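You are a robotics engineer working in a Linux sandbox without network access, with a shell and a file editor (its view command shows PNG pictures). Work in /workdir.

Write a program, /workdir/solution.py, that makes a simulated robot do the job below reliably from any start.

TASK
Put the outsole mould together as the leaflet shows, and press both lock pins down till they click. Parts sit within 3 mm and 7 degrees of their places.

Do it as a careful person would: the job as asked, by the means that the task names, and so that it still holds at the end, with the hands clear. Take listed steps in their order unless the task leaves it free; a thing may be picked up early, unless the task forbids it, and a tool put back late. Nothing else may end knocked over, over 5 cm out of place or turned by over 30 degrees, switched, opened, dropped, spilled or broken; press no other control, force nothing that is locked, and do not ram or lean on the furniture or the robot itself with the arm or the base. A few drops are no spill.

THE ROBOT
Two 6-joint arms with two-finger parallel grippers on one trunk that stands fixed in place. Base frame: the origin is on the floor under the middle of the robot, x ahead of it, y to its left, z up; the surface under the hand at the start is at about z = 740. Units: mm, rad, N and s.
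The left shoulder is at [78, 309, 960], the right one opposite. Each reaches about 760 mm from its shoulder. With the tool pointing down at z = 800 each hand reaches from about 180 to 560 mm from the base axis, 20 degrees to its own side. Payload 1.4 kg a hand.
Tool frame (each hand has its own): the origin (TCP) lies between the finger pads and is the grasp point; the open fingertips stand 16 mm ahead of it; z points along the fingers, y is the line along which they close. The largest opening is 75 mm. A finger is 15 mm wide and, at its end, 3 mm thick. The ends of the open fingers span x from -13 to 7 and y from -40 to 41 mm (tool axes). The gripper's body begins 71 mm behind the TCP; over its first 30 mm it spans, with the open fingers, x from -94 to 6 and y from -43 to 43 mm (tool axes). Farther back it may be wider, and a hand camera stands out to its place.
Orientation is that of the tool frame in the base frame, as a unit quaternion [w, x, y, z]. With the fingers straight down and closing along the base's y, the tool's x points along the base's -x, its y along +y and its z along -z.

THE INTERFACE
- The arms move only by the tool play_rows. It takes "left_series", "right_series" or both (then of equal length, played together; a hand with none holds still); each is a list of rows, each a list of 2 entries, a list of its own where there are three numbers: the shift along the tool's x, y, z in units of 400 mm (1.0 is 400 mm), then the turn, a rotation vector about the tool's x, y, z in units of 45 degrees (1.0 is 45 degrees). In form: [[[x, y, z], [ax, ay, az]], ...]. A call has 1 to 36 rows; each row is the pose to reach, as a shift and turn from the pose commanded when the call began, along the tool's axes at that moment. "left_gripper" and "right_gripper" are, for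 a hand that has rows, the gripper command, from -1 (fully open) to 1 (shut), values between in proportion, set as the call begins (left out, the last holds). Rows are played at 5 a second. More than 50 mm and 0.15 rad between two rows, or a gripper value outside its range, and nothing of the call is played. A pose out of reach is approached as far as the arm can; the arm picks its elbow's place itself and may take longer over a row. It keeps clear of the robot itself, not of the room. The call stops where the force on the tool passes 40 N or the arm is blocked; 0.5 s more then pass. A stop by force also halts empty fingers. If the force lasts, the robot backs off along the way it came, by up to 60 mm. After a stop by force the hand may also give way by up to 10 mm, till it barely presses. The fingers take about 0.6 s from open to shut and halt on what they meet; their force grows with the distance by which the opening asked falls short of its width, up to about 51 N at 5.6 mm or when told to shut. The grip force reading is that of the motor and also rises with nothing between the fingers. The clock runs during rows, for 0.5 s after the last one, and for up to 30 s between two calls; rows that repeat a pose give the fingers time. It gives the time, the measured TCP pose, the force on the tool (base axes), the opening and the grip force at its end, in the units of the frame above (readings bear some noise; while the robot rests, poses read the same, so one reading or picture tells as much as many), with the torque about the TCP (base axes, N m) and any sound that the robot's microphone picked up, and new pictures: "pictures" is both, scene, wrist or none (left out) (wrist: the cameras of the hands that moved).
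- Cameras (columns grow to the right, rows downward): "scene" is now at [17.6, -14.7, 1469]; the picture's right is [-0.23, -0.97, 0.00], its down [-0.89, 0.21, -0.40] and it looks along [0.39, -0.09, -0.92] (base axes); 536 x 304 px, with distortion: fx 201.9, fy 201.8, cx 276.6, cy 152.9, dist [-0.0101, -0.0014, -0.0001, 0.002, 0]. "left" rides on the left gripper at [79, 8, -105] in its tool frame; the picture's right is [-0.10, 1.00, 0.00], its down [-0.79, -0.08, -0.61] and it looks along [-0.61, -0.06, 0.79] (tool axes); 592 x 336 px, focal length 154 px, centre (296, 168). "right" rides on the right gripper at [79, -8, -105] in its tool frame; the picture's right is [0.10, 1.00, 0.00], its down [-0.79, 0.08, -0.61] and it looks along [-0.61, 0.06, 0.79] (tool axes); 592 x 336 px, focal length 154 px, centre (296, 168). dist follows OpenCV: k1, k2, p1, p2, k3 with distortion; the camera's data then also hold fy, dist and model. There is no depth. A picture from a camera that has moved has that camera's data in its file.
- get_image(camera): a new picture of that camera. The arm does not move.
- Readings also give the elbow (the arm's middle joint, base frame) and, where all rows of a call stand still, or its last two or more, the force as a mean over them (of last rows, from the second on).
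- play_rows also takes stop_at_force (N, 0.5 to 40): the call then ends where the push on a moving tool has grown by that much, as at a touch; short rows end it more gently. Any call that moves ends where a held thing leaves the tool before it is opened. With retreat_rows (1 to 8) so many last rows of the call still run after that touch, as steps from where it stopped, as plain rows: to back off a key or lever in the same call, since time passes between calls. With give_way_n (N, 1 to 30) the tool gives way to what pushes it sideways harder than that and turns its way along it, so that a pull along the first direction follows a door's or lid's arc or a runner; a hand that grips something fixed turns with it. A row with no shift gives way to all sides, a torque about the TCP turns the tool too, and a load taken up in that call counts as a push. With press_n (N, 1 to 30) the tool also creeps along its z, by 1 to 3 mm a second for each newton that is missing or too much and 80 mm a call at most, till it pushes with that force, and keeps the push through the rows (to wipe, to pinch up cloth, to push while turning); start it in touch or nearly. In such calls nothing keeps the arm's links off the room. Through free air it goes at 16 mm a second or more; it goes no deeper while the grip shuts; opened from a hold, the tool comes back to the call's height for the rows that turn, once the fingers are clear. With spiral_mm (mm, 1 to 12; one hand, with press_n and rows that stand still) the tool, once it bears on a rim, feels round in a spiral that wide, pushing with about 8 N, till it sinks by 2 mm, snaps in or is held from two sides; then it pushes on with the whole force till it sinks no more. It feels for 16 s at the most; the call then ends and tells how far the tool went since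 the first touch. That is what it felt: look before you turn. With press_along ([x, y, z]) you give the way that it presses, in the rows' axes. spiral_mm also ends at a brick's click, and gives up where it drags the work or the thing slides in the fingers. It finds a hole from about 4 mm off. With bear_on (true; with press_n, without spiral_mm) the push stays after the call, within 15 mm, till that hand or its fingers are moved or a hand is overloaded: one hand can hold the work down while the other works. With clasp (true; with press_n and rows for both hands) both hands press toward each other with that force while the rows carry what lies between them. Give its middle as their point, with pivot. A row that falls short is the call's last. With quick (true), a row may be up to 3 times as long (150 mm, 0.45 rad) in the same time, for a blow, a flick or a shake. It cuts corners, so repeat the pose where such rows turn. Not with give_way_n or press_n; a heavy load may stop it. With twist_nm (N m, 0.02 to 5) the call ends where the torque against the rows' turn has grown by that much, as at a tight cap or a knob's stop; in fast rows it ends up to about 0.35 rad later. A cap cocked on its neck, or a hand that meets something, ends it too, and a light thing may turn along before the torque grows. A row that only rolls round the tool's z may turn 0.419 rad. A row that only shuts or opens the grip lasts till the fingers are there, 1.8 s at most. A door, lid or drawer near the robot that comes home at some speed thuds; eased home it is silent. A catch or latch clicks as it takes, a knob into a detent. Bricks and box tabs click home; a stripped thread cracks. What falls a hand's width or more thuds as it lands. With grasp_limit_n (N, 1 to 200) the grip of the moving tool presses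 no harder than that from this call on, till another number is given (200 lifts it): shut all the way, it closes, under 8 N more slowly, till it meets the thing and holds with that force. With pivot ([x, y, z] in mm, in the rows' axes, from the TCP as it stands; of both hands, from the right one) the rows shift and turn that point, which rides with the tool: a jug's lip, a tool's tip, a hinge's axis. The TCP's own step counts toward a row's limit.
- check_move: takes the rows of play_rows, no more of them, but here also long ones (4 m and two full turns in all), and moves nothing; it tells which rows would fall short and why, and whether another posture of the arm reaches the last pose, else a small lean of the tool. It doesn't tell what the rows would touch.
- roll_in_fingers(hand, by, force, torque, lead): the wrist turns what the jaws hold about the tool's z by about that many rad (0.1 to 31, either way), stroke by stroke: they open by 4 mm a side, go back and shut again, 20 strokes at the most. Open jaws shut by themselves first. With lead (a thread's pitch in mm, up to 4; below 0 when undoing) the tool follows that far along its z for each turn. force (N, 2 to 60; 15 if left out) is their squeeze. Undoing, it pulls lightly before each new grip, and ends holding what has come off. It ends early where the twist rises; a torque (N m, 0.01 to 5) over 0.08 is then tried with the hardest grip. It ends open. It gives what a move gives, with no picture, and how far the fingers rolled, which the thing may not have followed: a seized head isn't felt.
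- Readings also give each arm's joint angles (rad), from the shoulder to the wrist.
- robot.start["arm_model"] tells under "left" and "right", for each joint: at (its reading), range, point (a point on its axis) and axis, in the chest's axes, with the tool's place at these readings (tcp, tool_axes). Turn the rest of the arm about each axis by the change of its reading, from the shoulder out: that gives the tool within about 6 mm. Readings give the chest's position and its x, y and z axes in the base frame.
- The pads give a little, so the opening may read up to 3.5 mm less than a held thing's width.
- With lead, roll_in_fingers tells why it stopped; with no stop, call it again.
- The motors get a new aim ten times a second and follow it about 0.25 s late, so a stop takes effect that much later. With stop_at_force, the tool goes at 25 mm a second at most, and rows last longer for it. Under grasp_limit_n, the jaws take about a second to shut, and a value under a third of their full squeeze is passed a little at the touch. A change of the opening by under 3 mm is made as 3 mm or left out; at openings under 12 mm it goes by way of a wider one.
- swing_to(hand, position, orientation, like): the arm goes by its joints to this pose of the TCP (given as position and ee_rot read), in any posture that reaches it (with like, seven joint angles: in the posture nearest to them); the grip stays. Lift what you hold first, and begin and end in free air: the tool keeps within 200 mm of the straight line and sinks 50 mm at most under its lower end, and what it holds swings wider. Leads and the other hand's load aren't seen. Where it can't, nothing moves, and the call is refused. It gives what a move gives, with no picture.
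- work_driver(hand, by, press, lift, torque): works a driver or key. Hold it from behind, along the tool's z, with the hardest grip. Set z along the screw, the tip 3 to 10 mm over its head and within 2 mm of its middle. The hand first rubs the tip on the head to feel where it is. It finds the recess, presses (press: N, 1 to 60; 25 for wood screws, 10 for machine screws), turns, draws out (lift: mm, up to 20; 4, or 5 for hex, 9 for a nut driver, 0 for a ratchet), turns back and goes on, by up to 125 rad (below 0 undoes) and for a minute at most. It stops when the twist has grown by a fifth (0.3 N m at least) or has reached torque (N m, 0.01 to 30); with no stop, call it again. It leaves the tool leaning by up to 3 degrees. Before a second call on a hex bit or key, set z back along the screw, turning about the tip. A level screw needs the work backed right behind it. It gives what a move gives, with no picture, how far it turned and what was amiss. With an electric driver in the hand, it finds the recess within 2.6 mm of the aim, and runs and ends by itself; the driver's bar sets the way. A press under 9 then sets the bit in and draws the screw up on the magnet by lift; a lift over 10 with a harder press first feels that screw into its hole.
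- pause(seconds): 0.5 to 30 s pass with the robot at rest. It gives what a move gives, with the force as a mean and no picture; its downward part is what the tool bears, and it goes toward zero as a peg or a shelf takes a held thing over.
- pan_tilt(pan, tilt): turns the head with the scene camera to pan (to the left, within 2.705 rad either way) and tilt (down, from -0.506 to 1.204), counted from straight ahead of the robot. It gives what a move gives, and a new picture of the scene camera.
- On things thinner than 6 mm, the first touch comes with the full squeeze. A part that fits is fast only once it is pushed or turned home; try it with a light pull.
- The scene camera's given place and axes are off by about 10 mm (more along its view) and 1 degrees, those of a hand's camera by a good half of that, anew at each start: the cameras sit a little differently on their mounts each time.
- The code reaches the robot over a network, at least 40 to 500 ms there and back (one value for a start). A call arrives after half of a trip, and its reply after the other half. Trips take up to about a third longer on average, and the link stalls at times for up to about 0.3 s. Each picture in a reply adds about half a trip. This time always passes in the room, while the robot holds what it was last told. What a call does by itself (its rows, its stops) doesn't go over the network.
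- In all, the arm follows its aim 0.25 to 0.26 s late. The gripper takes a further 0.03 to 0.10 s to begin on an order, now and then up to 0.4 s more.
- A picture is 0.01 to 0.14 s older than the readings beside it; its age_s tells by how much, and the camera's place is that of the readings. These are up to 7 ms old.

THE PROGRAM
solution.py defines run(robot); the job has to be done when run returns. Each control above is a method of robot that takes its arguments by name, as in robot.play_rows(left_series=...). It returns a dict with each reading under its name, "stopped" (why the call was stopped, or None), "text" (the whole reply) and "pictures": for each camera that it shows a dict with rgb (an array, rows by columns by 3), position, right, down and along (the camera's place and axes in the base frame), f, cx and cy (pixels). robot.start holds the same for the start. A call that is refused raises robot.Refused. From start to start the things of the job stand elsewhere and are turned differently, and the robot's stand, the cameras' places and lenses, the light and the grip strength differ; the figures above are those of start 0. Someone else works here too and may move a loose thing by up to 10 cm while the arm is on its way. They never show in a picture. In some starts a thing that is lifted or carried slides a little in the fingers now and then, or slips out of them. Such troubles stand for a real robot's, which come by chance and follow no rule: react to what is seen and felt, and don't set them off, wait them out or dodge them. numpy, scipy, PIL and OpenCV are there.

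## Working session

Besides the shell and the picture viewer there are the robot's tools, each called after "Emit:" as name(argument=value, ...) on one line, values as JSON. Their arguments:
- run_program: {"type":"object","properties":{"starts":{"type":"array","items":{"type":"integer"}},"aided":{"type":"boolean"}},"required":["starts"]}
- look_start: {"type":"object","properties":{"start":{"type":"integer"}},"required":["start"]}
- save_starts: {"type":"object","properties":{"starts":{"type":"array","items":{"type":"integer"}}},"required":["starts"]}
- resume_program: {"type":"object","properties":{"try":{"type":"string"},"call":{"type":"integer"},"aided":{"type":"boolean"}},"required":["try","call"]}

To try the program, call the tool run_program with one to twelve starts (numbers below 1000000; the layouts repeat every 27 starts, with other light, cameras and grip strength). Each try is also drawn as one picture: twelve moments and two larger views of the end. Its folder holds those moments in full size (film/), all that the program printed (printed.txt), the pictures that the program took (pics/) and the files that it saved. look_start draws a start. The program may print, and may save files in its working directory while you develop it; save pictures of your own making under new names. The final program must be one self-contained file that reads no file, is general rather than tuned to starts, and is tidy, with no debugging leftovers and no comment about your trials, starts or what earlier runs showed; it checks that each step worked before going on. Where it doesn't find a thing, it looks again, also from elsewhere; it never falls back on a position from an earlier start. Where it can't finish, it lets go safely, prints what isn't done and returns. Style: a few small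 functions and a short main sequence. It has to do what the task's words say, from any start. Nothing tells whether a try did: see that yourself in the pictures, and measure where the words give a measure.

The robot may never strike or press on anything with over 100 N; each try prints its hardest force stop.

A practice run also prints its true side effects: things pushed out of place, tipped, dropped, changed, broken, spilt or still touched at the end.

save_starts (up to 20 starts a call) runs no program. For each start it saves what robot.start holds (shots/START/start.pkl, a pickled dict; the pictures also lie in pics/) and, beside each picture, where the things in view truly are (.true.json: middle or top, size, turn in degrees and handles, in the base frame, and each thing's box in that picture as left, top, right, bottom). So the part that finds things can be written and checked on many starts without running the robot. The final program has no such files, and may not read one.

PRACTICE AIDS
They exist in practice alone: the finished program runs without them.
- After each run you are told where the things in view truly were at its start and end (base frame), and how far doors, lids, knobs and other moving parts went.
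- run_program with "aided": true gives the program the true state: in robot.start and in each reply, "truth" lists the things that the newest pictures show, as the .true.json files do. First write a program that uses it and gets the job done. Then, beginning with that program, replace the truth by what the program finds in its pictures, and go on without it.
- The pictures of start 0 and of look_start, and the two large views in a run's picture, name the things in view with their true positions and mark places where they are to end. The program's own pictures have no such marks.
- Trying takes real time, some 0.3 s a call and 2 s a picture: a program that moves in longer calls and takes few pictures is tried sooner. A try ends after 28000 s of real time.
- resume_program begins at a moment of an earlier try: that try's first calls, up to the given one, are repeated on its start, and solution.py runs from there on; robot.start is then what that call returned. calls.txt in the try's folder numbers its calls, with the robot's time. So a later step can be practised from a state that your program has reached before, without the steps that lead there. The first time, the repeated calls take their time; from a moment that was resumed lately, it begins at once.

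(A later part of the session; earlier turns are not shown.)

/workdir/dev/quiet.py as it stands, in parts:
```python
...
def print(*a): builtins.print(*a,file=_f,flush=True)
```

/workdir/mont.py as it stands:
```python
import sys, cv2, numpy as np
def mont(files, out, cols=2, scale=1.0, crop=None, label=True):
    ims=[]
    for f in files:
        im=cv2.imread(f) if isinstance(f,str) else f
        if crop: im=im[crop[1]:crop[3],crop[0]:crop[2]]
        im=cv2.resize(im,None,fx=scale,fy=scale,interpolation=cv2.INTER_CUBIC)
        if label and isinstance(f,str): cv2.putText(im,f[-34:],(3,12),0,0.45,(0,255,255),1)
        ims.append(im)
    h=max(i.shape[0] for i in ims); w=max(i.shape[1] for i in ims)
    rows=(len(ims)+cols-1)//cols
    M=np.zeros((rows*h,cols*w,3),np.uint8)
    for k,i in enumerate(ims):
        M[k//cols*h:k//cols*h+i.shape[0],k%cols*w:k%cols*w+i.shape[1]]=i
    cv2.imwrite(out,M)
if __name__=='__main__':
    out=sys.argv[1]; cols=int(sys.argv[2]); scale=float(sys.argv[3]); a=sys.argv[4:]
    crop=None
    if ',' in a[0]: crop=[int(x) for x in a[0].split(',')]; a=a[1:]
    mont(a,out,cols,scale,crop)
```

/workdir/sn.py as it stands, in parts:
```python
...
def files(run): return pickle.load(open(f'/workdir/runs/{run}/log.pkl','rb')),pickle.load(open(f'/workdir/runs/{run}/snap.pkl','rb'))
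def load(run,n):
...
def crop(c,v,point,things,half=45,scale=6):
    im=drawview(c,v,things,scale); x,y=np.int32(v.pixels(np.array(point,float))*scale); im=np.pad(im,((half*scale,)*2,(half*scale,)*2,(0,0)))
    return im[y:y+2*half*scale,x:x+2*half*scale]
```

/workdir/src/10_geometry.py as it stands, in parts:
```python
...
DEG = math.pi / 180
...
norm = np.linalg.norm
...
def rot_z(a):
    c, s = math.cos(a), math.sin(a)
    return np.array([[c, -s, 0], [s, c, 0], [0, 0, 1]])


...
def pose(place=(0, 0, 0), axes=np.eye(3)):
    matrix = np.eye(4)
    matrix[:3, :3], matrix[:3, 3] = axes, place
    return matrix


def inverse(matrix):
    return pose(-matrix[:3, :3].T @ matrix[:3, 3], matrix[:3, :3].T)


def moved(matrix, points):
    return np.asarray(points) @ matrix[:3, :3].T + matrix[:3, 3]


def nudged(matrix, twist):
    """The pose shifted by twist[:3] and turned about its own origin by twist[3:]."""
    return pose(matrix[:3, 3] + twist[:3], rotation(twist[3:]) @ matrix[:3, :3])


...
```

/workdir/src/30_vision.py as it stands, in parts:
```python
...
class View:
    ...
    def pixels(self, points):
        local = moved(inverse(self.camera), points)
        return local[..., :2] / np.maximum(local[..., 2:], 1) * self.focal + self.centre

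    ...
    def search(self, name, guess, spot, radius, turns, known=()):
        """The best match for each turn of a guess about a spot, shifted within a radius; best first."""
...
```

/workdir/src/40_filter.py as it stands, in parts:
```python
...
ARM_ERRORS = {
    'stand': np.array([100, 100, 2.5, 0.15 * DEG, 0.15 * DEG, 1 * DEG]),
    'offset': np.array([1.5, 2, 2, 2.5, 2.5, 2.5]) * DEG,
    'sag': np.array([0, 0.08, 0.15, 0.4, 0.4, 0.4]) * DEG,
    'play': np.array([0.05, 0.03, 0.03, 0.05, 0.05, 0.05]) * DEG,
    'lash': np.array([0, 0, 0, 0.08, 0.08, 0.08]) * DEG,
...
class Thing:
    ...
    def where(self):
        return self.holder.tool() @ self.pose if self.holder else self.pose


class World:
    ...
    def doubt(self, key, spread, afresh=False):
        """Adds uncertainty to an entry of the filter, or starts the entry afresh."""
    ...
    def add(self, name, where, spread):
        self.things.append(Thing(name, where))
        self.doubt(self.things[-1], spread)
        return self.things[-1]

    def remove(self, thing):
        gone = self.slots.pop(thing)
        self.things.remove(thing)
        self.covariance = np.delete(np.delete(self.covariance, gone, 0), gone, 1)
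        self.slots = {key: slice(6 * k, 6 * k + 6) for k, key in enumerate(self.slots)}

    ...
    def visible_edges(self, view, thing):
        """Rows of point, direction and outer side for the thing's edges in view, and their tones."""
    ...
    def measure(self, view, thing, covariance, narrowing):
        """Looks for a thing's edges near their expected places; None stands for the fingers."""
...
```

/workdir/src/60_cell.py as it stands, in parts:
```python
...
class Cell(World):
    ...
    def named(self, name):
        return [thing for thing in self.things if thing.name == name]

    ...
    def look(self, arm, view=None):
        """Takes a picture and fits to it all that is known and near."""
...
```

View /workdir/runs/023_start1/film.png

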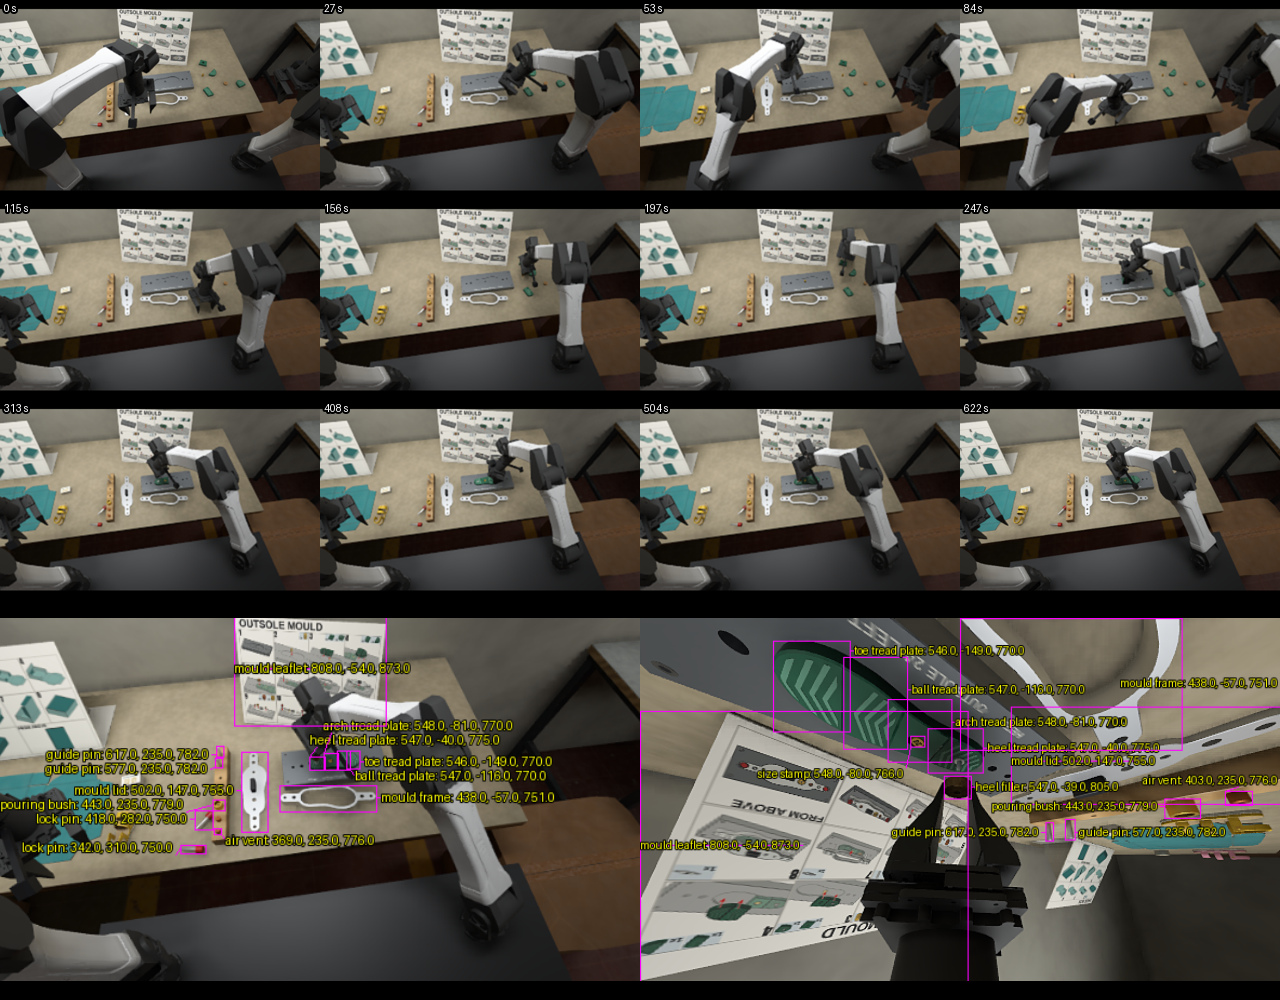

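```bash
cd /workdir && cat > t18.py <<'E'
import pickle,glob,collections
for f in sorted(glob.glob('runs/*/log.pkl')):
    try: st,L=pickle.load(open(f,'rb'))
    except Exception as e: print(f,e); continue
    C=collections.defaultdict(list)
    for n,l in enumerate(L):
        t=l[2].get('truth') or []
        for x in (t['things'] if isinstance(t,dict) else t):
            if 'foot_top_z' in x and 757<x['foot_top_z'][0]<772 and x['name'] not in('air vent','pouring bush') and abs(x['centre'][1]+90)<200:
                C[x['name'],tuple(x['foot_top_z']),x['tilt']].append(n+1)
    if C: print(f,' '.join(f'{k[0][:6]}{k[1]}t{k[2]}x{len(v)}@{v[0]}'.replace('.0','') for k,v in C.items())[:900])
E
python3 t18.py; cat fitbase.py | head -40
```

```text
runs/003_start7/log.pkl too many values to unpack (expected 2)
runs/004_start7/log.pkl too many values to unpack (expected 2)
runs/006_start7/log.pkl too many values to unpack (expected 2)
runs/008_start3/log.pkl too many values to unpack (expected 2)
runs/009_start7/log.pkl too many values to unpack (expected 2)
runs/010_start0/log.pkl too many values to unpack (expected 2)
runs/010_start10/log.pkl too many values to unpack (expected 2)
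runs/010_start13/log.pkl too many values to unpack (expected 2)
runs/010_start2/log.pkl too many values to unpack (expected 2)
runs/010_start3/log.pkl too many values to unpack (expected 2)
runs/010_start8/log.pkl too many values to unpack (expected 2)
runs/016_start13/log.pkl size s(770, 791)t0x2@77 size s(767, 788)t1x2@79 size s(765, 787)t1x2@81 size s(763, 784)t1x11@83 size s(763, 785)t5x9@85 size s(763, 784)t0x29@98 arch t(765, 780)t0x1@112 arch t(766, 780)t0x1@113 size s(763, 785)t3x2@132 arch t(771, 792)t7x3@134 size s(762, 776)t90x56@134 arch t(762, 796)t24x18@137 heel t(766, 790)t0x1@151 heel t(766, 791)t0x1@152 size s(761, 777)t90x14@155 size s(761, 778)t91x6@157 arch t(768, 782)t0x33@177 ball t(768, 782)t0x2@192 ball t(771, 788)t3x2@198 ball t(766, 784)t4x1@202 ball t(763, 781)t4x3@203 ball t(763, 777)t0x4@206
runs/019_start13/log.pkl size s(766, 791)t13x2@58 size s(762, 786)t14x1@60 size s(761, 786)t14x1@61 size s(760, 785)t14x1@62 size s(762, 787)t15x2@63 size s(763, 784)t1x1@65 arch t(767, 781)t0x2@84 arch t(769, 797)t16x1@95 arch t(766, 793)t15x1@96 arch t(765, 791)t14x1@97 arch t(765, 790)t14x2@98 arch t(768, 782)t1x1@100 arch t(767, 783)t1x1@101 arch t(767, 783)t2x1@102 arch t(768, 782)t0x1@103 arch t(766, 783)t3x2@104 arch t(767, 782)t1x1@106 arch t(766, 782)t2x3@107 arch t(763, 777)t0x43@110 heel t(769, 794)t0x2@128
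runs/020_start13/log.pkl size s(764, 785)t1x7@66 size s(764, 786)t1x3@70 size s(768, 789)t0x1@71 size s(768, 789)t1x7@78 size s(766, 787)t0x2@79 size s(766, 788)t1x2@80 size s(763, 784)t1x15@81 size s(770, 792)t1x6@83 size s(771, 792)t1x2@84 size s(769, 791)t1x3@85 size s(766, 787)t1x9@88 size s(767, 788)t0x1@89 size s(767, 788)t1x5@91 size s(769, 790)t1x2@110 size s(765, 786)t1x4@111 size s(764, 785)t2x1@121 size s(765, 787)t1x2@122 size s(770, 791)t1x2@157 size s(771, 793)t2x1@162 size s(771, 792)t2x1@169 size s(767, 789)t1x1@182 size s(763, 785)t3x6@184 size s(763, 784)t2x4@185 size s(767, 789)t2x1@191 size s(763, 785)t2x2@192 size s(762, 785)t8x2@196 size s(762, 785)t7x1@198 size s(762, 786)t8x1@199 size s(762, 786)t9x7@200 size s(766, 788)t3x1@208 size s(766, 790)t9x3@209 size s(767, 790)t8x2@210 size s(763, 785)t4x2@219 size s(765, 787)t3x1@221 size s(764, 787)t8x3@222 size s(771, 794)t9x1@225 size s(765, 
runs/022_start12/log.pkl size s(764, 785)t1x1@59 size s(764, 786)t1x1@60 size s(765, 789)t12x1@61 size s(766, 790)t12x1@62 size s(763, 787)t12x1@63 arch t(766, 781)t1x1@95 arch t(767, 781)t1x1@96 arch t(763, 786)t9x2@97 arch t(763, 785)t8x7@98 arch t(763, 785)t9x7@101 arch t(765, 786)t6x1@113 arch t(765, 786)t7x2@114 arch t(765, 789)t9x1@116 arch t(762, 793)t31x39@141 heel t(770, 795)t0x2@176
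runs/023_start1/log.pkl size s(764, 788)t12x1@65 size s(766, 790)t12x4@66 size s(761, 785)t12x1@70 arch t(763, 782)t6x1@113 arch t(767, 782)t1x2@114 arch t(763, 777)t0x226@116 heel t(770, 799)t5x1@144 heel t(771, 800)t5x2@145 heel t(763, 793)t6x1@147 heel t(763, 788)t0x6@148 heel t(763, 787)t0x187@151 ball t(770, 788)t4x2@172 ball t(763, 782)t4x1@174 ball t(764, 778)t0x3@175 ball t(763, 777)t0x164@178 toe tr(771, 790)t4x1@202 toe tr(768, 787)t4x1@203 toe tr(769, 788)t4x1@204 toe tr(770, 788)t4x3@205 toe tr(766, 786)t5x1@206 toe tr(765, 780)t2x3@207 toe tr(769, 787)t4x1@217 toe tr(765, 784)t4x1@221 toe tr(767, 783)t2x2@222 toe tr(766, 781)t1x3@224 toe tr(763, 777)t0x115@227 heel t(763, 792)t6x1@337
runs/023_start12/log.pkl size s(769, 790)t1x1@63 size s(769, 791)t1x1@64 arch t(766, 781)t1x1@91 arch t(767, 781)t1x1@92 arch t(758, 773)t2x3@93 arch t(766, 780)t0x2@114
from trk import *
import sys
L=pickle.load(open('runs/006_start7/log.pkl','rb'))
V=[o for o in L if o.get('pictures') and o.get('tag') in('base','stamp','frame','lid','arch','rack2')]
par0=np.array([150,60,95,121,5.3,4.3,-10,6.3,4.])
def model(par):
    a,b,g,l,rg,rl,sx,rs,dp=par
    loops=[(rectl(150,60)*[a/150,b/60],0),(circle(g,0,rg),0),(circle(-g,0,rg),0),(circle(l,0,rl),0),(circle(-l,0,rl),0),(circle(sx,0,rs),-dp)]
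    P=[];Tn=[];K=[]
    for k,(c,z) in enumerate(loops):
        d=np.roll(c,-1,0)-np.roll(c,1,0); P.append(np.c_[c,np.full(len(c),z)]); Tn.append(np.c_[d/np.linalg.norm(d,axis=1)[:,None],np.zeros(len(c))]); K+= [k]*len(c)
    return np.vstack(P),np.vstack(Tn),np.array(K)
def measure(pic,M,par,rng,sig):
    P,Tn,K=model(par); X=ap(M,P); u=px(pic,X); t=px(pic,ap(M,P+Tn*.1))-u; n=np.c_[t[:,1],-t[:,0]]/np.linalg.norm(t,axis=1)[:,None]
    ok=(X[:,2]>20)&(u[:,0]>4)&(u[:,0]<588)&(u[:,1]>4)&(u[:,1]<330)
    ok[ok]&=fingermask(pic)[u[ok,1].astype(int),u[ok,0].astype(int)]==0
    if ok.sum()<20: return None
    rgb=cv2.GaussianBlur(pic['rgb'].astype(np.float32),(0,0),.5)+8
    blue=(rgb[...,2]-rgb[...,0])/rgb.sum(2)*4; lum=np.sqrt(rgb.mean(2))/5
    idx=np.where(ok)[0]; u=u[ok]; n=n[ok]; K=K[ok]
    d1,s1=search(blue,u,n,rng,sig); d2,s2=search(lum,u,-n,rng,sig)
    d=np.where(K==0,d1,-d2); s=np.where(K==0,s1,s2)
    return idx,u+n*d[:,None],n,np.clip(s/.1,0,1)*(s>.04)
def resid(pic,M,P,m): return ((px(pic,ap(M,P[m[0]]))-m[1])*m[2]).sum(1)*m[3]
def fit(pic,M0,par,sched=(14,10,7,5,3,2,2)):
    M=M0; P=model(par)[0]
    for rng in sched:
        m=measure(pic,M,par,rng,rng*.7)
        if m is None: return None
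        f=lambda v:np.r_[resid(pic,ex(v)@M,P,m),lg(ex(v)@M@inv(M0))/[8,8,8,.04,.04,.04]*.5]
        r=least_squares(f,np.zeros(6),loss='cauchy',f_scale=max(.4,rng/6),x_scale=[1,1,1,.01,.01,.01],max_nfev=10); M=ex(r.x)@M
    return M,m,r
if __name__=='__main__':
    B=T(Rz(-np.pi/2),[450,0,765]); out=[]; ims=[]
    for o in V:
        pic=o['pictures'][o['hand']]; M0=inv(camT(pic))@B
        r=fit(pic,M0,par0)
        if r is None: continue
        M,m,r=r; e=resid(pic,M,model(par0)[0],m); good=((np.abs(e)<.7)&(m[3]>0)).mean()
        v=lg(B@inv(M)@inv(camT(pic))@T(p=pic['position'])); v[:3]=(B@inv(M))[:3,3]-pic['position']
```

```bash
cd /workdir && cat core.py | head -20; sed -n 1,60p runs/023_start1/out.txt | cut -c1-210
```

```text
import glob,pickle,sys,time
for f in sorted(glob.glob('/workdir/src/*.py')): exec(compile(open(f).read(),f,'exec'))
from mont import mont
np.set_printoptions(precision=2,suppress=True,linewidth=190)
def drawview(world,view,things,scale=2,gain=1.3,meas=False):
    im=cv2.resize(np.clip(view.rgb[...,::-1]*gain,0,255).astype(np.uint8),None,fx=scale,fy=scale,interpolation=cv2.INTER_CUBIC)
    for t in things:
        rows,tones=world.visible_edges(view,t) if t else world.finger_edges(view)
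        if not len(rows): continue
        px=view.pixels(rows[:,0]); r,n,o,c,s=world.measure(view,t,world.covariance,0)
        for (x,y),oo,cc in zip(px,o,c):
            cv2.circle(im,(int(((x+.5)*scale-.5)*16),int(((y+.5)*scale-.5)*16)),12,(0,255,0) if cc>.3 and abs(oo)<1 else (0,0,255),-1,cv2.LINE_AA,4)
    return im
def robot2world(B): return pose((0,0,-740),rot_z(90*DEG))@pose((-B[0],-B[1]-12,0))
[25] look l [-303. -111. 172.] inn [0.8 0.5 0.6] bas80 q3 -0.1 | 
[25]  recognise [-238. -45.] lid@90:0.95 lid@-90:0.52 frame@90:0.44 -> lid [-238.3 -44.6 0. ] yaw 90.0 up [0. 0.] true err [-3. 3.4 0. ] yaw 90 tilt 0
[25]  recognise [-325. -20.] rack@90:0.81 rack@-90:0.70 -> rack [-326.8 -46.1 0. ] yaw 90.0 up [0. 0.] 
[27] look l [-391. -87. 54.] inn [0.6 -1.4 1.5] lid79 rac70 ven100 ven100 bus90 gui45 gui53 q3 -0.3 | 
[27]  recognise [-382. -210.] lock pin@-94:0.48 lock pin@-78:0.48 lock pin@-177:0.48 -> lock pin [-433.4 -203.7 10.1] yaw -5.0 up [57.1 -5. ] true err [-4.5 1.6 0. ] yaw 261 tilt 90
[27]  recognise [-360. -114.] lock pin@136:0.66 lock pin@-135:0.51 lock pin@148:0.49 -> lock pin [-396.8 -152. 10.1] yaw 45.0 up [40.5 40.5] true err [-4.9 1.9 0. ] yaw -44 tilt 90
[29] look l [-122. -232. 60.] inn [-1.5 -0.6 -0. ] bas69 lid86 rac100 q3 0.0 | 
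[31] look l [-63. -286. 190.] inn [-0.2 0.4 0.6] bas75 lid86 q3 -0.1 | 
[33] look l [23. -260. 65.] inn [0.3 0.1 -0.1] bas73 q3 -0.4 | 
[35] look l [52. -253. 70.] inn [0.1 0.6 0.6] bas78 q3 -0.3 | 
[35]  recognise [35. -108.] frame@-5:0.95 frame@175:0.27 -> frame [-24.8 -109.8 0. ] yaw -5.0 up [0. 0.] true err [6.1 1.9 0. ] yaw -7 tilt 0
[39] look r [166. -219. 53.] inn [-0.5 0.2 0.4] bas60 lid57 rac68 fra92 q3 0.4 | 
[41] look r [227. -62. 62.] inn [-0.7 -0.5 1.2] bas75 lid54 rac77 fra95 q3 -0.3 | 
[41]  recognise [228. -93.] ball@20:0.80 ball@-160:0.61 toe@-160:0.57 -> ball [227.2 -94.4 0. ] yaw 20.0 up [0. 0.] true err [-1.7 3.3 0. ] yaw 20 tilt 0
[43] look r [237. 34. 72.] inn [-0.7 0. 0.4] bas77 q3 -0.1 | 
[43]  recognise [297. 34.] toe@-45:0.94 heel@160:0.54 toe@-80:0.53 -> toe [300.7 35.4 0. ] yaw -45.0 up [0. 0.] true err [1.1 5.8 0. ] yaw -51 tilt 0
[43]  recognise [229. 32.] filler@-0:0.26 -> None
[43]  recognise [351. -43.] filler@-0:0.75 -> filler [351.1 -50. 0. ] yaw 0.0 up [0. 0.] true err [1.1 3. 0. ] yaw 23 tilt 0
[43]  recognise [229. 32.] stamp@-0:0.82 -> stamp [229. 29.3 0. ] yaw 0.0 up [0. 0.] true err [-0. 5.3 0.5] yaw -54 tilt 0
[45] look r [259. 117. 70.] inn [-0.9 0.7 -0.3] bas63 toe100 sta77 q3 -0.4 | 
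[45]  recognise [257. 126.] arch@-110:0.81 arch@70:0.65 heel@-120:0.52 -> arch [258.2 125.4 0. ] yaw -110.0 up [0. 0.] true err [1.5 5. 0. ] yaw 243 tilt 0
[47] look r [444. -57. 71.] inn [1.7 -0.3 0.6] toe72 fil76 sta83 q3 -0.2 | 
[47]  recognise [439. -66.] heel@-70:0.83 heel@20:0.54 toe@155:0.46 -> heel [436.6 -63.5 0. ] yaw -70.0 up [0. 0.] true err [2.7 3.5 0. ] yaw -73 tilt 0
[47] ===== 0 stamp t 138.2
[49] look r [225. 18. 99.] inn [-1.6 -0.3 -0.8] bas76 bal100 toe93 fil79 arc85 hee93 q3 -0.4 | 
[49]  recognise [230. 30.] stamp@0:0.76 -> stamp [228.8 26.9 0. ] yaw 0.0 up [0. 0.] true err [-0.2 2.9 0.5] yaw -54 tilt 0
[49] == plan stamp [228.3 27. -0. ] yaw -0.8 up [-0. -0.] true err [-0.7 3. 0.5] yaw -54 tilt 0 | r c3.8 w11 p25/25 y89/120 -> stamp [-11. 0. 15.] 0.0s
[51] look r [228. 20. 63.] inn [0.6 -0.5 0.4] bas70 lid40 bal98 toe96 fil74 arc72 sta94 q3 -0.2 | 
[52]  glide err [1. -0.5 -0.2] [-0.2 -0.4 -0.1] F [0.1 0.1 1.8] T [229.3 21. 45.7]
[53] look r [229. 21. 46.] inn [-0.2 0.3 0.3] bas69 bal97 toe95 fil75 arc55 sta96 q3 -0.2 | 
[54]  glide err [0.9 0.3 -0.2] [0. -0.1 -0.3] F [-0.9 0.4 1.7] T [229.4 21.8 27.7]
[55] look r [230. 21. 27.] inn [0.6 -0.3 -0.3] bas71 bal90 toe92 fil79 arc47 sta91 q3 -0.1 | 
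[56]  grip 0 moved [0.1 -0.4 -1. ] w 10.5 T [230.1 21.1 26.4] leads [-4 -13 -11 -10 -4 -6 3 14 10 7 7 5]
[57] look r [230. 21. 26.] inn [0.1 -0. 0.1] bas74 bal91 toe89 fil78 arc43 sta99 q3 -0.1 | stamp [230.1 27.2 0. ] up [-0. -0.1] yaw 90.7
[58]  glide err [1.1 0.7 -2.1] [-0. -0.1 0.1] F [-0.8 -2.2 -1.2] stamp [231.3 27.9 28. ] up [-0.1 -0. ] yaw 90.8
[59] look r [231. 21. 54.] inn [-0.5 -0.6 -0.7] bas72 bal100 toe95 fil78 arc75 sta87 q3 -0.2 | stamp [230.9 27.6 27.5] up [-0.2 0.2] yaw 91.0
[59] == feel stamp [0.9 0.4] 0 goal [-10.8 0. 15.5]
[61] look r [-1. -5. 74.] inn [0.9 0.1 -1.1] bas77 lid53 rac56 fra79 sta57 q3 -0.3 | stamp [-9.3 -1.6 48.2] up [10.3 4.8] yaw 119.6
[62]  glide err [2. -1.8 -0.9] [0. -0.2 0. ] F [-0.1 0.7 1.9] stamp [-12.3 -3.4 34.2] up [10.6 4.9] yaw 119.9
[64] look r [-4. -6. 60.] inn [0.1 0.4 0.3] bas78 lid47 rac56 fra75 sta58 q3 -0.3 | stamp [-12. -2.5 34.4] up [10.6 4.7] yaw 120.0
[65]  glide err [1. -1.8 -2. ] [-0.3 -0.2 0. ] F [2.4 -4.1 1.6] stamp [-13.2 -3.6 25.1] up [10.6 5.2] yaw 119.9
[66]  glide err [-0.5 0.4 0.5] [0.1 0.2 -0.1] F [1.1 -1.5 -0.6] stamp [-14.9 -1.1 27.7] up [11.1 4.8] yaw 119.7
[67] look r [-7. -6. 53.] inn [0.3 -0.4 -0.8] bas77 lid46 rac55 fra70 sta72 q3 -0.3 | stamp [-15.7 -1.8 26.7] up [11. 4.9] yaw 119.9
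[68]  glide err [-0.4 0.1 0.1] [-0.1 0.1 -0. ] F [0.2 -0.7 -1. ] stamp [-14.8 -1.5 27.3] up [11. 5.] yaw 119.8
[69] look r [-7. -6. 53.] inn [-0.7 -0.7 -0.1] bas75 lid44 rac58 fra71 sta95 q3 -0.3 | stamp [-15.6 -2. 27. ] up [11. 5.] yaw 120.1
[70]  urge lag [-0.2 1. -1.9] [-0. -0.2 0.1] F [-2.1 -1.6 4.1] stamp [-8.1 2.3 20.2] up [10.7 5. ] yaw 120.0
[71]  urge lag [-0.4 1.6 -3.6] [0.1 0.3 -0.1] F [-2.4 6.2 4.8] stamp [-11.3 1.7 14.4] up [0.3 -0.1] yaw 119.9
[73] look r [-7. -4. 43.] inn [0.5 0.6 -0.4] bas74 lid47 rac54 fra66 q3 -0.3 | stamp [-10.9 2.9 15.2] up [0.4 -0.4] yaw 119.8
[73] == sunk [-0.1 2.9 -0.3]
[74]  grip 18.7 moved [-0.4 0.3 0.1] w 18.7 T [-7.7 -3.3 42.8] leads [-4 -15 -15 -4 -4 -5 3 17 7 7 9 4]
[75]  glide err [-0.4 1.5 0.3] [0. -0. 0.1] F [-0.2 0.7 -1.5] T [-8.2 -1.8 73.1]
[77] look r [-8. -2. 73.] inn [-0.1 -0.2 0.3] bas80 lid64 rac61 fra75 sta89 q3 -0.4 | 
[77] == seated True stamp [-11.1 2.7 15.2] yaw 119.8 up [0.7 -0.4] true err [-2.9 4.6 -0.3] yaw -26 tilt 0
[77] ===== done stamp [-10.8 -0. 15.5] yaw 0.0 up [-0. 0.] true err [-2.8 2. -0. ] yaw -26 tilt 0
[77] ===== 1 arch t 186.3
[79] look r [249. 111. 65.] inn [-3.1 1.1 1.1] bas36 toe57 q3 -0.2 | 
[79]  recognise [258. 126.] arch@-120:0.91 arch@70:0.63 arch@-10:0.59 -> arch [259. 128.6 0. ] yaw -120.0 up [0. 0.] true err [2.2 7.9 0. ] yaw 243 tilt 0
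[79] == plan arch [257.8 127.5 -0.1] yaw -118.0 up [-0. -0.] true err [1. 6.8 -0.1] yaw 243 tilt 0 | r c11.1 w43 p45/45 y62/-180 -> arch [-11. -0. 23.] 0.2s
[81] look r [257. 121. 58.] inn [0.2 0.7 0.9] toe52 arc93 q3 -0.4 | 
[82]  glide err [1.9 -0.9 -1.2] [-0.3 0.1 -0.1] F [-0.4 -2. 0.5] T [257.8 120.4 40.4]
```

```bash
cd /workdir && cat > t19.py <<'E'
from sn import *
from scipy.optimize import least_squares
NAMES={'heel tread plate':'heel','arch tread plate':'arch','ball tread plate':'ball','toe tread plate':'toe','size stamp':'stamp','heel filler':'filler','mould frame':'frame','mould lid':'lid','pouring bush':'bush','air vent':'vent','lock pin':'lock pin'}
run=sys.argv[1]; (st,L),S=files(run); last=int(sys.argv[2])
T={}
for o in [st]+[l[2] for l in L[:last]]:
    t=o.get('truth') or []
    for x in (t['things'] if isinstance(t,dict) else t):
        if x['name'] in NAMES: T[NAMES[x['name']],tuple(x['centre'])]=x
bush=[k for k in T if k[0]=='bush'][0][1]; B=np.array([bush[0]+107,bush[1]-323,740])
T=[(k[0],rot_z(90*DEG)@(np.array(k[1])-B),x) for k,x in T.items()]
cf,_,_=load(run,max(n for n in S if n<=last))
obs=[];cams=[];TH={}
for n in sorted(S):
    if n>last: break
    c,a,v=load(run,n)
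    for t in list(c.things)[1:]: c.remove(t)
    for k,t in enumerate(cf.things):
        if k and t.name not in('leaflet','next workplace'): c.add(t.name,t.pose.copy(),np.array([1,1,.3,.003,.003,.01])).k=k
    c.base.k=0
    if n<8: continue
    c.doubt((a,'wobble'),2*ARM_ERRORS['wobble']); v=c.look(a,v); got=[]
    for t in c.things:
        if v.shares[t]>.55 and t.name not in('rack','guide pin'):
            rows,tones=c.visible_edges(v,t); r,nn,o,cl,s=c.measure(v,t,c.covariance,0); k=(cl>.5)&(np.abs(o)<1.2)
            got.append((len(cams),t.k,moved(inverse(t.pose),rows[k,0]),v.pixels(rows[k,0])+nn[k]*o[k,None],nn[k],tones[k]))
    if len(got)>1 or (got and got[0][1]==0): obs+=got; cams.append((n,a.name,v.camera.copy(),v.focal,v.centre))
ks=sorted({o[1] for o in obs}); print([(c[0],c[1][0],c[3]) for c in cams][::5],len(cams))
tru={}
for k in ks[1:]:
    t=cf.things[k]; m=moved(t.pose,t.middle); tru[k]=min((p for n,p,x in T if n==t.name),key=lambda p:norm(p-m))
def unpack(x): return x[:14],x[14:14+3*len(ks)].reshape(-1,3),x[14+3*len(ks):].reshape(-1,6)
FREE=np.array(eval(sys.argv[3]))
def res(x):
    g,th,cm=unpack(x); R=[]; P={k:nudged(cf.things[k].pose,np.r_[d[:2],0,0,0,d[2]/100]) for k,d in zip(ks,th)}
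    C=[inverse(nudged(c[2],d*[1,1,1,.01,.01,.01])) for c,d in zip(cams,cm)]
    for i,k,p,u,nn,tones in obs:
        if k==0:
            out=(tones!='')[:,None]; p=p+out*np.c_[np.sign(p[:,0])*(np.abs(p[:,0])>149.9)*g[2],np.sign(p[:,1])*(np.abs(p[:,1])>59.9)*g[3],0*p[:,0]]
            p=p*np.where(out,1,[1+g[4]/100,1,1])
        l=moved(C[i]@P[k],p); q=l[:,:2]/l[:,2:]; j=int(cams[i][1]=='left')
        q=q*(1+g[5+j]/100+g[7+j]/100*(q**2).sum(1,keepdims=True))*cams[i][3]+cams[i][4]+g[9+2*j:11+2*j]
        R.append((((q-u)*nn).sum(1)+g[13]*(k!=0))/.5*min(1,(40/(len(p)+1))**.5))
    R+=[(moved(P[k],cf.things[k].middle)-tru[k])[:2]/.1-g[:2]/.1 for k in ks[1:]]
    return np.concatenate(R+[th[0]*100,g/FREE,cm.ravel()/8])
r=least_squares(res,np.zeros(14+3*len(ks)+6*len(cams)),loss='soft_l1',max_nfev=15)
g,th,cm=unpack(r.x); sd=np.sqrt(np.diag(np.linalg.inv(r.jac.T@r.jac)))[:14]
print('cost',r.cost); print('off',g[:2],'dL,dW',g[2:4],'inner%',g[4],'f%',g[5:7],'k1%',g[7:9],'c',g[9:13],'dil',g[13]); print(sd)
for c,d in zip(cams,cm): print(c[0],c[1][0],np.round(c[2][:3,3]),d[:3],d[3:]*.573)
E
for f in "[9,9,1e-3,1e-3,1e-3,1e-3,1e-3,1e-3,1e-3,1e-3,1e-3,1e-3,1e-3,1]" "[9,9,3,3,3,3,3,3,3,3,3,3,3,1]"; do python3 t19.py 023_start1 51 $f | head -${N:-4}; done;  python3 t19.py 023_start12 51 "[9,9,3,3,3,3,3,3,3,3,3,3,3,1]"
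```

```text
[(8, 'r', 153.8), (21, 'l', 153.8), (31, 'l', 153.8), (43, 'r', 153.8)] 20
cost 995.8695543688506
off [-1.57  3.11] dL,dW [-0. -0.] inner% -5.5016142774063856e-05 f% [0. 0.] k1% [-0. -0.] c [-0. -0. -0. -0.] dil -0.18226314703614405
[0.12 0.11 0.   0.   0.   0.   0.   0.   0.   0.   0.   0.   0.   0.01]
[(8, 'r', 153.8), (21, 'l', 153.8), (31, 'l', 153.8), (43, 'r', 153.8)] 20
cost 939.6489122666397
off [-1.65  3.22] dL,dW [-0.36 -0.11] inner% -0.799369761414321 f% [-0.01  0.7 ] k1% [ 0.02 -0.03] c [-0.5  -0.83 -0.32  0.54] dil -0.14257630578471964
[0.12 0.13 0.12 0.1  0.12 0.26 0.27 0.05 0.06 0.2  0.59 0.21 0.54 0.01]
[(8, 'r', 153.8), (21, 'l', 153.8), (31, 'l', 153.8), (42, 'r', 153.8)] 20
cost 1144.0295152219578
off [-1.9  2.9] dL,dW [0.06 0.04] inner% -0.4033499542897395 f% [-0.6   0.39] k1% [-0.01 -0.28] c [-0.36 -1.03  0.37  1.25] dil -0.14730456586604443
[0.14 0.15 0.13 0.09 0.11 0.17 0.29 0.05 0.06 0.2  0.42 0.21 0.53 0.01]
8 r [  72. -182.  221.] [ 0.41  2.16 -1.38] [-0.45  0.09 -0.14]
10 r [ 210. -192.  193.] [-1.3   1.14 -0.89] [-0.24 -0.27 -0.06]
12 r [  44. -233.  172.] [ 0.07  2.12 -1.08] [-0.37 -0.01 -0.1 ]
17 l [ -55. -227.  220.] [-1.02 -1.07 -0.69] [ 0.56 -0.2  -0.07]
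19 l [ -75. -180.  225.] [-0.2  -0.67 -0.64] [0.59 0.04 0.05]
21 l [-211. -195.  195.] [ 0.08 -0.28 -0.37] [ 0.34 -0.39  0.14]
23 l [ -48. -234.  174.] [-0.73 -1.1  -0.85] [ 0.71 -0.09 -0.07]
25 l [-271. -203.  266.] [ 1.59 -0.78 -0.65] [0.54 0.19 0.19]
27 l [-181. -194.  175.] [ 0.84  0.55 -0.6 ] [0.43 0.08 0.15]
29 l [ -85. -277.  177.] [-1.32  0.66 -1.22] [ 0.37 -0.29 -0.22]
31 l [  11. -269.  171.] [-0.98  1.26 -0.57] [ 0.19 -0.38 -0.2 ]
33 l [  30. -279.  171.] [-1.55  0.58 -0.01] [ 0.19 -0.45 -0.31]
36 r [ 304. -141.  158.] [-0.93  1.07 -1.3 ] [-0.43 -0.13 -0.11]
38 r [283. -97. 165.] [-0.51  0.03 -1.26] [-0.4   0.23 -0.28]
40 r [402. -39. 122.] [-1.4  -0.46 -0.52] [-0.36 -0.12 -0.37]
42 r [455.  44.  74.] [-2.57 -0.94 -0.71] [-0.24 -0.3  -0.27]
44 r [232.   2.  87.] [-0.05 -0.16  0.94] [-0.23 -0.68 -0.38]
46 r [385. -72. 143.] [-1.4   0.52 -0.99] [-0.48 -0.06 -0.24]
48 r [ 382. -119.   79.] [-1.15  1.17 -0.02] [-0.59 -0.   -0.17]
51 r [ 382. -118.   61.] [-0.94  0.78 -1.17] [-0.2   0.08 -0.05]
```

```bash
cd /workdir && cat t12.py pl.py | head -70
```

```text
from sn import *
import json
GOALS=[('stamp',(STAMP_X,0,17),7)]+[(n,(np.mean(PLATE_X[n]),0,24),14) for n in('arch','heel','ball','toe')]+[('filler',(-52.6,0,38),10),('guide pin',(GUIDE_X,0,8),20),('guide pin',(-GUIDE_X,0,8),20),('frame',(0,0,28),36),('lid',(0,0,50),14),('vent',(VENT_X[1],0,51),7),('vent',(VENT_X[0],0,51),7),('bush',(BUSH_X,0,51),7),('lock pin',(LOCK_X,0,13),45),('lock pin',(-LOCK_X,0,13),45)]
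def pitch(T): return round(math.atan2(-T[2,0],-T[2,2])/DEG)
def desc(h): return '-' if not h else f'{h.arm.name[0]} c{h.cost:.1f} w{h.width:.0f} p{pitch(h.start@h.grip)}/{pitch(h.goal@h.grip)} y{heading(-h.start@h.grip)/DEG:.0f}/{heading(-h.goal@h.grip)/DEG:.0f}'
if __name__=='__main__':
  for n in 'stamp arch heel ball toe filler frame lid vent bush'.split()+['lock pin','guide pin']: print(n,len(grips(n).costs),end='; ')
  for run in sys.argv[1:]:
    c,a,v=load(run,max(files(run)[1])); c.look(a,v); 
    c.missing=[n for ns in LOOSE.values() for n in ns]
    for t in c.things:
        if t.name in c.missing: c.missing.remove(t.name)
    c.follow_blobs(v); done=[]; print('\n',run)
    for name,p,rise in GOALS:
        t=[x for x in c.named(name) if x not in done]
        if not t: continue
        t=t[0]; done.append(t); t0=time.time(); G=pose(p)
        s,g=Site(c,t,t.pose,20,12),Site(c,t,G,rise,6); h=best_hold(s,g); t1=time.time(); r=''
        if not h or h.cost>9:
            sp=[pose((-p[0] if name=='guide pin' else VENT_X[0],0,p[2]))] if name in('guide pin','vent') else list(free_spots(c,t))
            cost,f=best_stopover(s,[Site(c,t,w,10,12) for w in sp],g); r=f'relay {len(sp)} {cost:.1f} {desc(f)} {f and np.round(f.goal[:2,3])}'
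            if f: r+=' then '+desc(best_hold(Site(c,t,f.goal,20,12),g))
        print(name,desc(h),r,f'{t1-t0:.1f}s {time.time()-t1:.1f}s'); t.pose=G
import numpy as np,cv2
def plot(series,w=420,h=320,title=''):
    im=np.full((h,w,3),255,np.uint8); A=np.vstack(series); lo,hi=A.min(0),A.max(0); d=np.maximum(hi-lo,1e-9)
    cols=[(200,0,0),(0,0,220),(0,150,0),(0,0,0),(200,0,200),(0,160,200)]
    for k,s in enumerate(series):
        p=((np.array(s)-lo)/d*[w-40,-(h-40)]+[30,h-20]).astype(int)
        cv2.polylines(im,[p.reshape(-1,1,2)],False,cols[k%6],1,cv2.LINE_AA)
        for x in p: cv2.circle(im,tuple(map(int,x)),2,cols[k%6],-1)
    cv2.putText(im,f'{title} x {lo[0]:.1f}..{hi[0]:.1f} y {lo[1]:.1f}..{hi[1]:.1f}',(3,12),0,.45,(0,0,0),1)
    return im
```

```bash
cd /workdir && cp -r src /tmp/src_v023 && grep -h " grip " runs/023_start1/out.txt | cut -c1-70 | head -14; python3 - <<'E'
import pickle
st,L=pickle.load(open('/workdir/runs/023_start1/log.pkl','rb'))
o=L[70][2]; print(o.keys()); print(o['text'][:900])
E
grep -rh "SOUND\|STOPPED" runs/*/out.txt | cut -c1-170 | sed -E 's/^\[[0-9]+\] //' | sort | uniq -c | sort -rn | head; python3 - <<'E'
import pickle,glob,re,collections
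C=collections.Counter()
for f in glob.glob('/workdir/runs/01[6-9]*/log.pkl')+glob.glob('/workdir/runs/02*/log.pkl'):
    st,L=pickle.load(open(f,'rb'))
    for l in L:
        for line in l[2].get('text','').split('\n'):
            if re.search('sound|hear|thud|click|micro',line): C[re.sub(r'[\d.]+','#',line)[:150]]+=1
print(C)
E
```

```text
[56]  grip 0 moved [0.1 -0.4 -1. ] w 10.5 T [230.1 21.1 26.4] leads [-
[74]  grip 18.7 moved [-0.4 0.3 0.1] w 18.7 T [-7.7 -3.3 42.8] leads [
[92]  grip 0 moved [1.6 -0.2 0.1] w 43.4 T [257.9 122.4 24.4] leads [-
[119]  grip 51.4 moved [0.1 0.1 0. ] w 51.3 T [-11.3 1.6 47. ] leads [
[135]  grip 0 moved [0.4 0.3 0.2] w 8.7 T [433.9 -68.5 35.6] leads [-4
[151]  grip 16.7 moved [0. 0. 0.] w 16.7 T [-48.9 -3.3 56.4] leads [-4
[163]  grip 0 moved [0.1 0.7 -0.2] w 57.6 T [234.3 -93.4 24.3] leads [
[178]  grip 65.6 moved [-0.2 -0.1 0.1] w 65.6 T [31.3 -1.1 48.2] leads
[193]  grip 0 moved [0.2 0. 0. ] w 56.4 T [295.7 38. 25.5] leads [-4 -
[227]  grip 64.4 moved [0.2 0.2 0.5] w 64.4 T [50.3 -2.1 51. ] leads [
[239]  grip 0 moved [0.7 1. 0.4] w 22.4 T [349.9 -53.2 21.5] leads [-4
dict_keys(['stopped', 'text', 't', 'left_position', 'left_ee_rot', 'left_wrist_force', 'left_torque', 'left_width', 'left_grasp_force', 'left_joint angles', 'left_elbow', 'right_position', 'right_ee_rot', 'right_wrist_force', 'right_torque', 'right_width', 'right_grasp_force', 'right_joint angles', 'right_elbow', "right joints allow a turn about the tool's z of", 'chest position', 'chest axes', 'head pan, tilt', 'truth', 'pictures'])
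t: 179.4
left_position: [260.9, 440.0, 967.6]
left_ee_rot: [0.037, -0.296, 0.954, 0.014]
left_wrist_force: [0.8, -0.8, 1.2]
left_torque: [-0.02, 0.05, 0.04]
left_width: 75.0
left_grasp_force: 0.1
left_joint angles: [-0.604, -0.007, 0.0, 1.871, 1.199, 1.576, -0.002]
left_elbow: [75.1, 309.9, 1224.0]
right_position: [544.0, -77.6, 781.9]
right_ee_rot: [0.219, -0.249, 0.942, 0.057]
right_wrist_force: [6.2, 2.4, 4.8]
right_torque: [0.03, 0.09, 0.03]
right_width: 10.7
right_grasp_force: 58.1
right_joint angles: [0.426, 0.946, 0.0, 1.262, 0.48, 1.532, -0.082]
right_elbow: [272.9, -203.0, 1115.0]
right joints allow a turn about the tool's z of: [2.094, -1.92]
chest position: [-0.1, 0.1, 959.9]
chest axes: [[1.0, 0.0, 0.0001], [0.0, 1.0, 0.0], [-0.0001, 0.0, 1.0]]
head pan, tilt: [-0.134, 1.049]
      1 STOPPED stopped in row 5 (right hand): it sank and bears again, or is held from two sides; the commanded pose is now the measured one
      1 STOPPED stopped in row 21 (left hand): the held thing left the tool; the commanded pose is now the measured one
Counter()
```

```bash
cd /workdir && cat > t20.py <<'E'
from sn import *
ims=[]
for n,name in ((127,'heel'),(134,'heel'),(154,'heel'),(232,'filler'),(47,'heel'),(181,'heel'),(236,'filler'),(230,'heel')):
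    S=files('023_start1')[1]; n=min(S,key=lambda k:abs(k-n))
    c,a,v=load('023_start1',n); c.look(a,v); t=c.named(name)[0]
    im=crop(c,v,moved(t.where(),(0,0,12)),[t],half=32,scale=5)
    ims.append(im)
cv2.imwrite('v/a.png',np.vstack([np.hstack(ims[:4]),np.hstack(ims[4:])]))
E
python3 t20.py
```

```text
Traceback (most recent call last):
  File "/workdir/t20.py", line 5, in <module>
    c,a,v=load('023_start1',n); c.look(a,v); t=c.named(name)[0]
                                               ~~~~~~~~~~~~~^^^
IndexError: list index out of range
```

View /workdir/v/a.png

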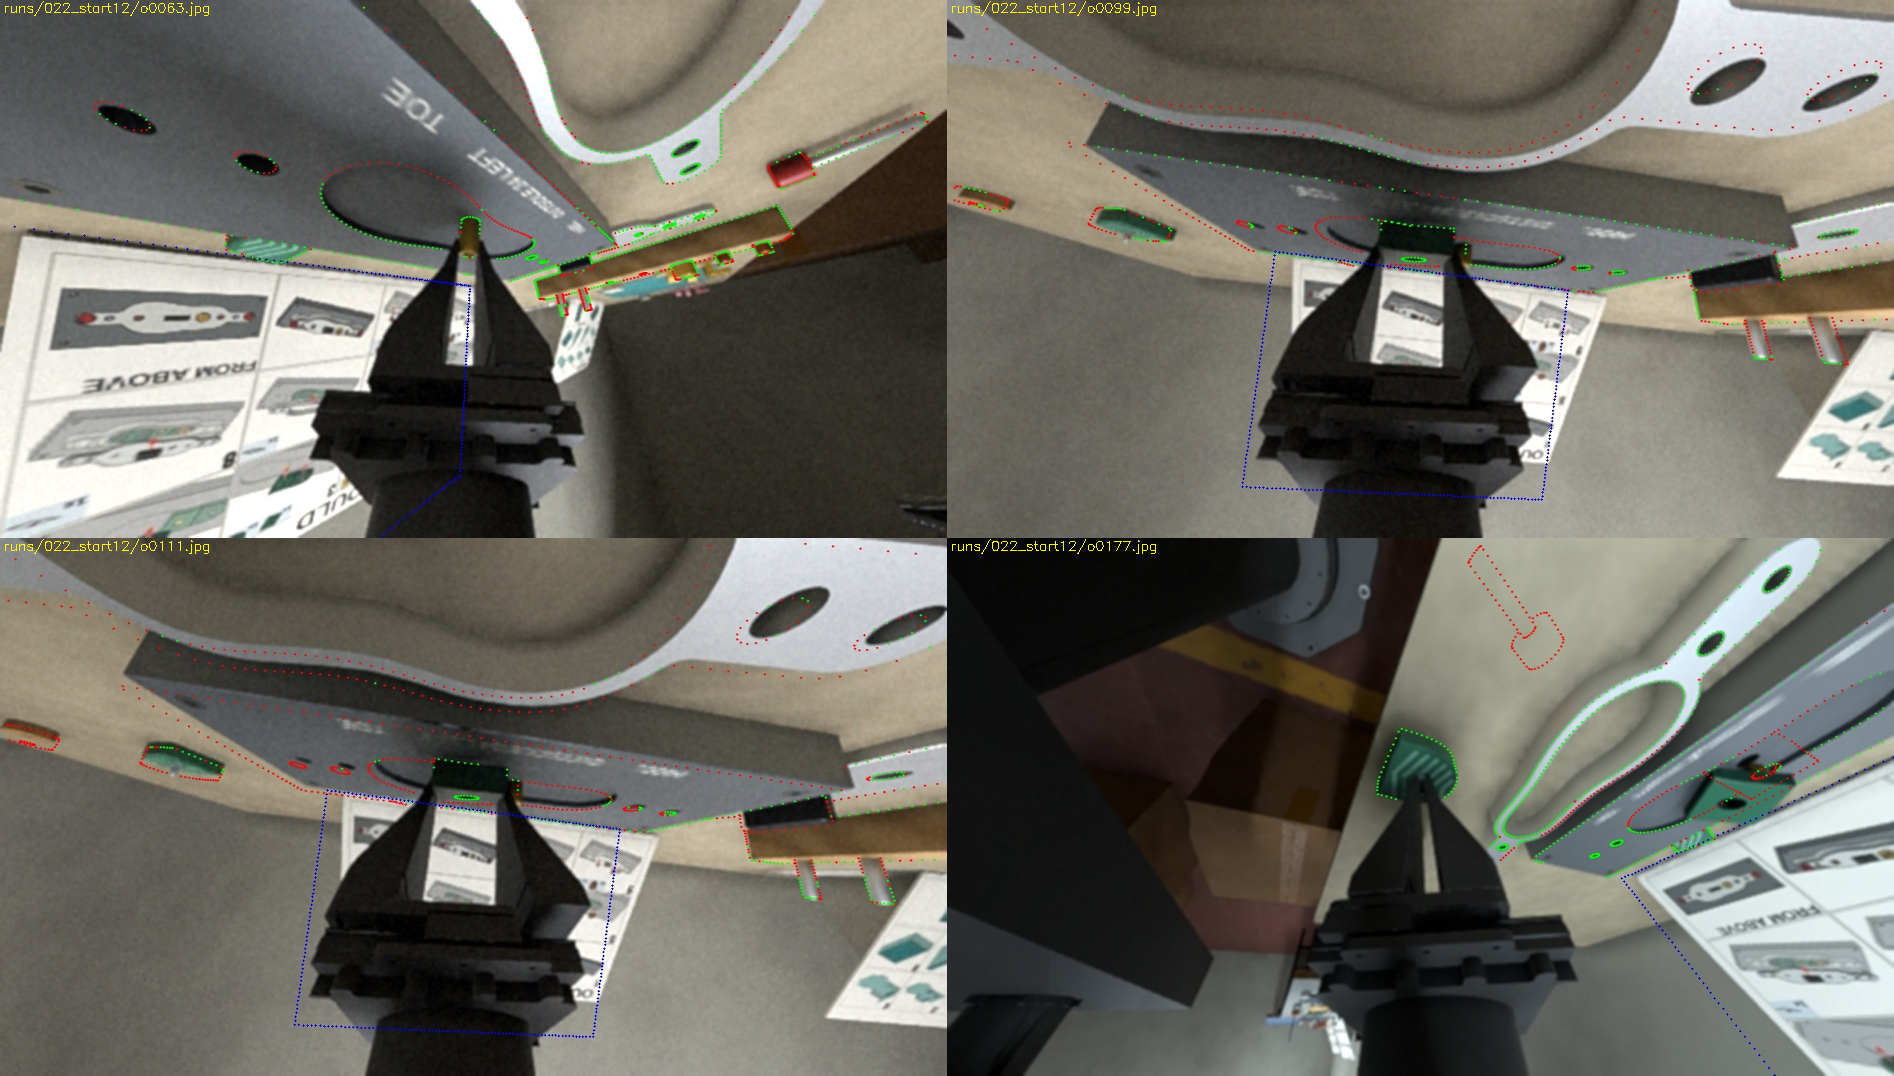

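```bash
cd /workdir && sed -i "s/(232,'filler'),(47,'heel')/(234,'filler'),(49,'heel')/" t20.py && python3 t20.py
```

```text
(no output)
```

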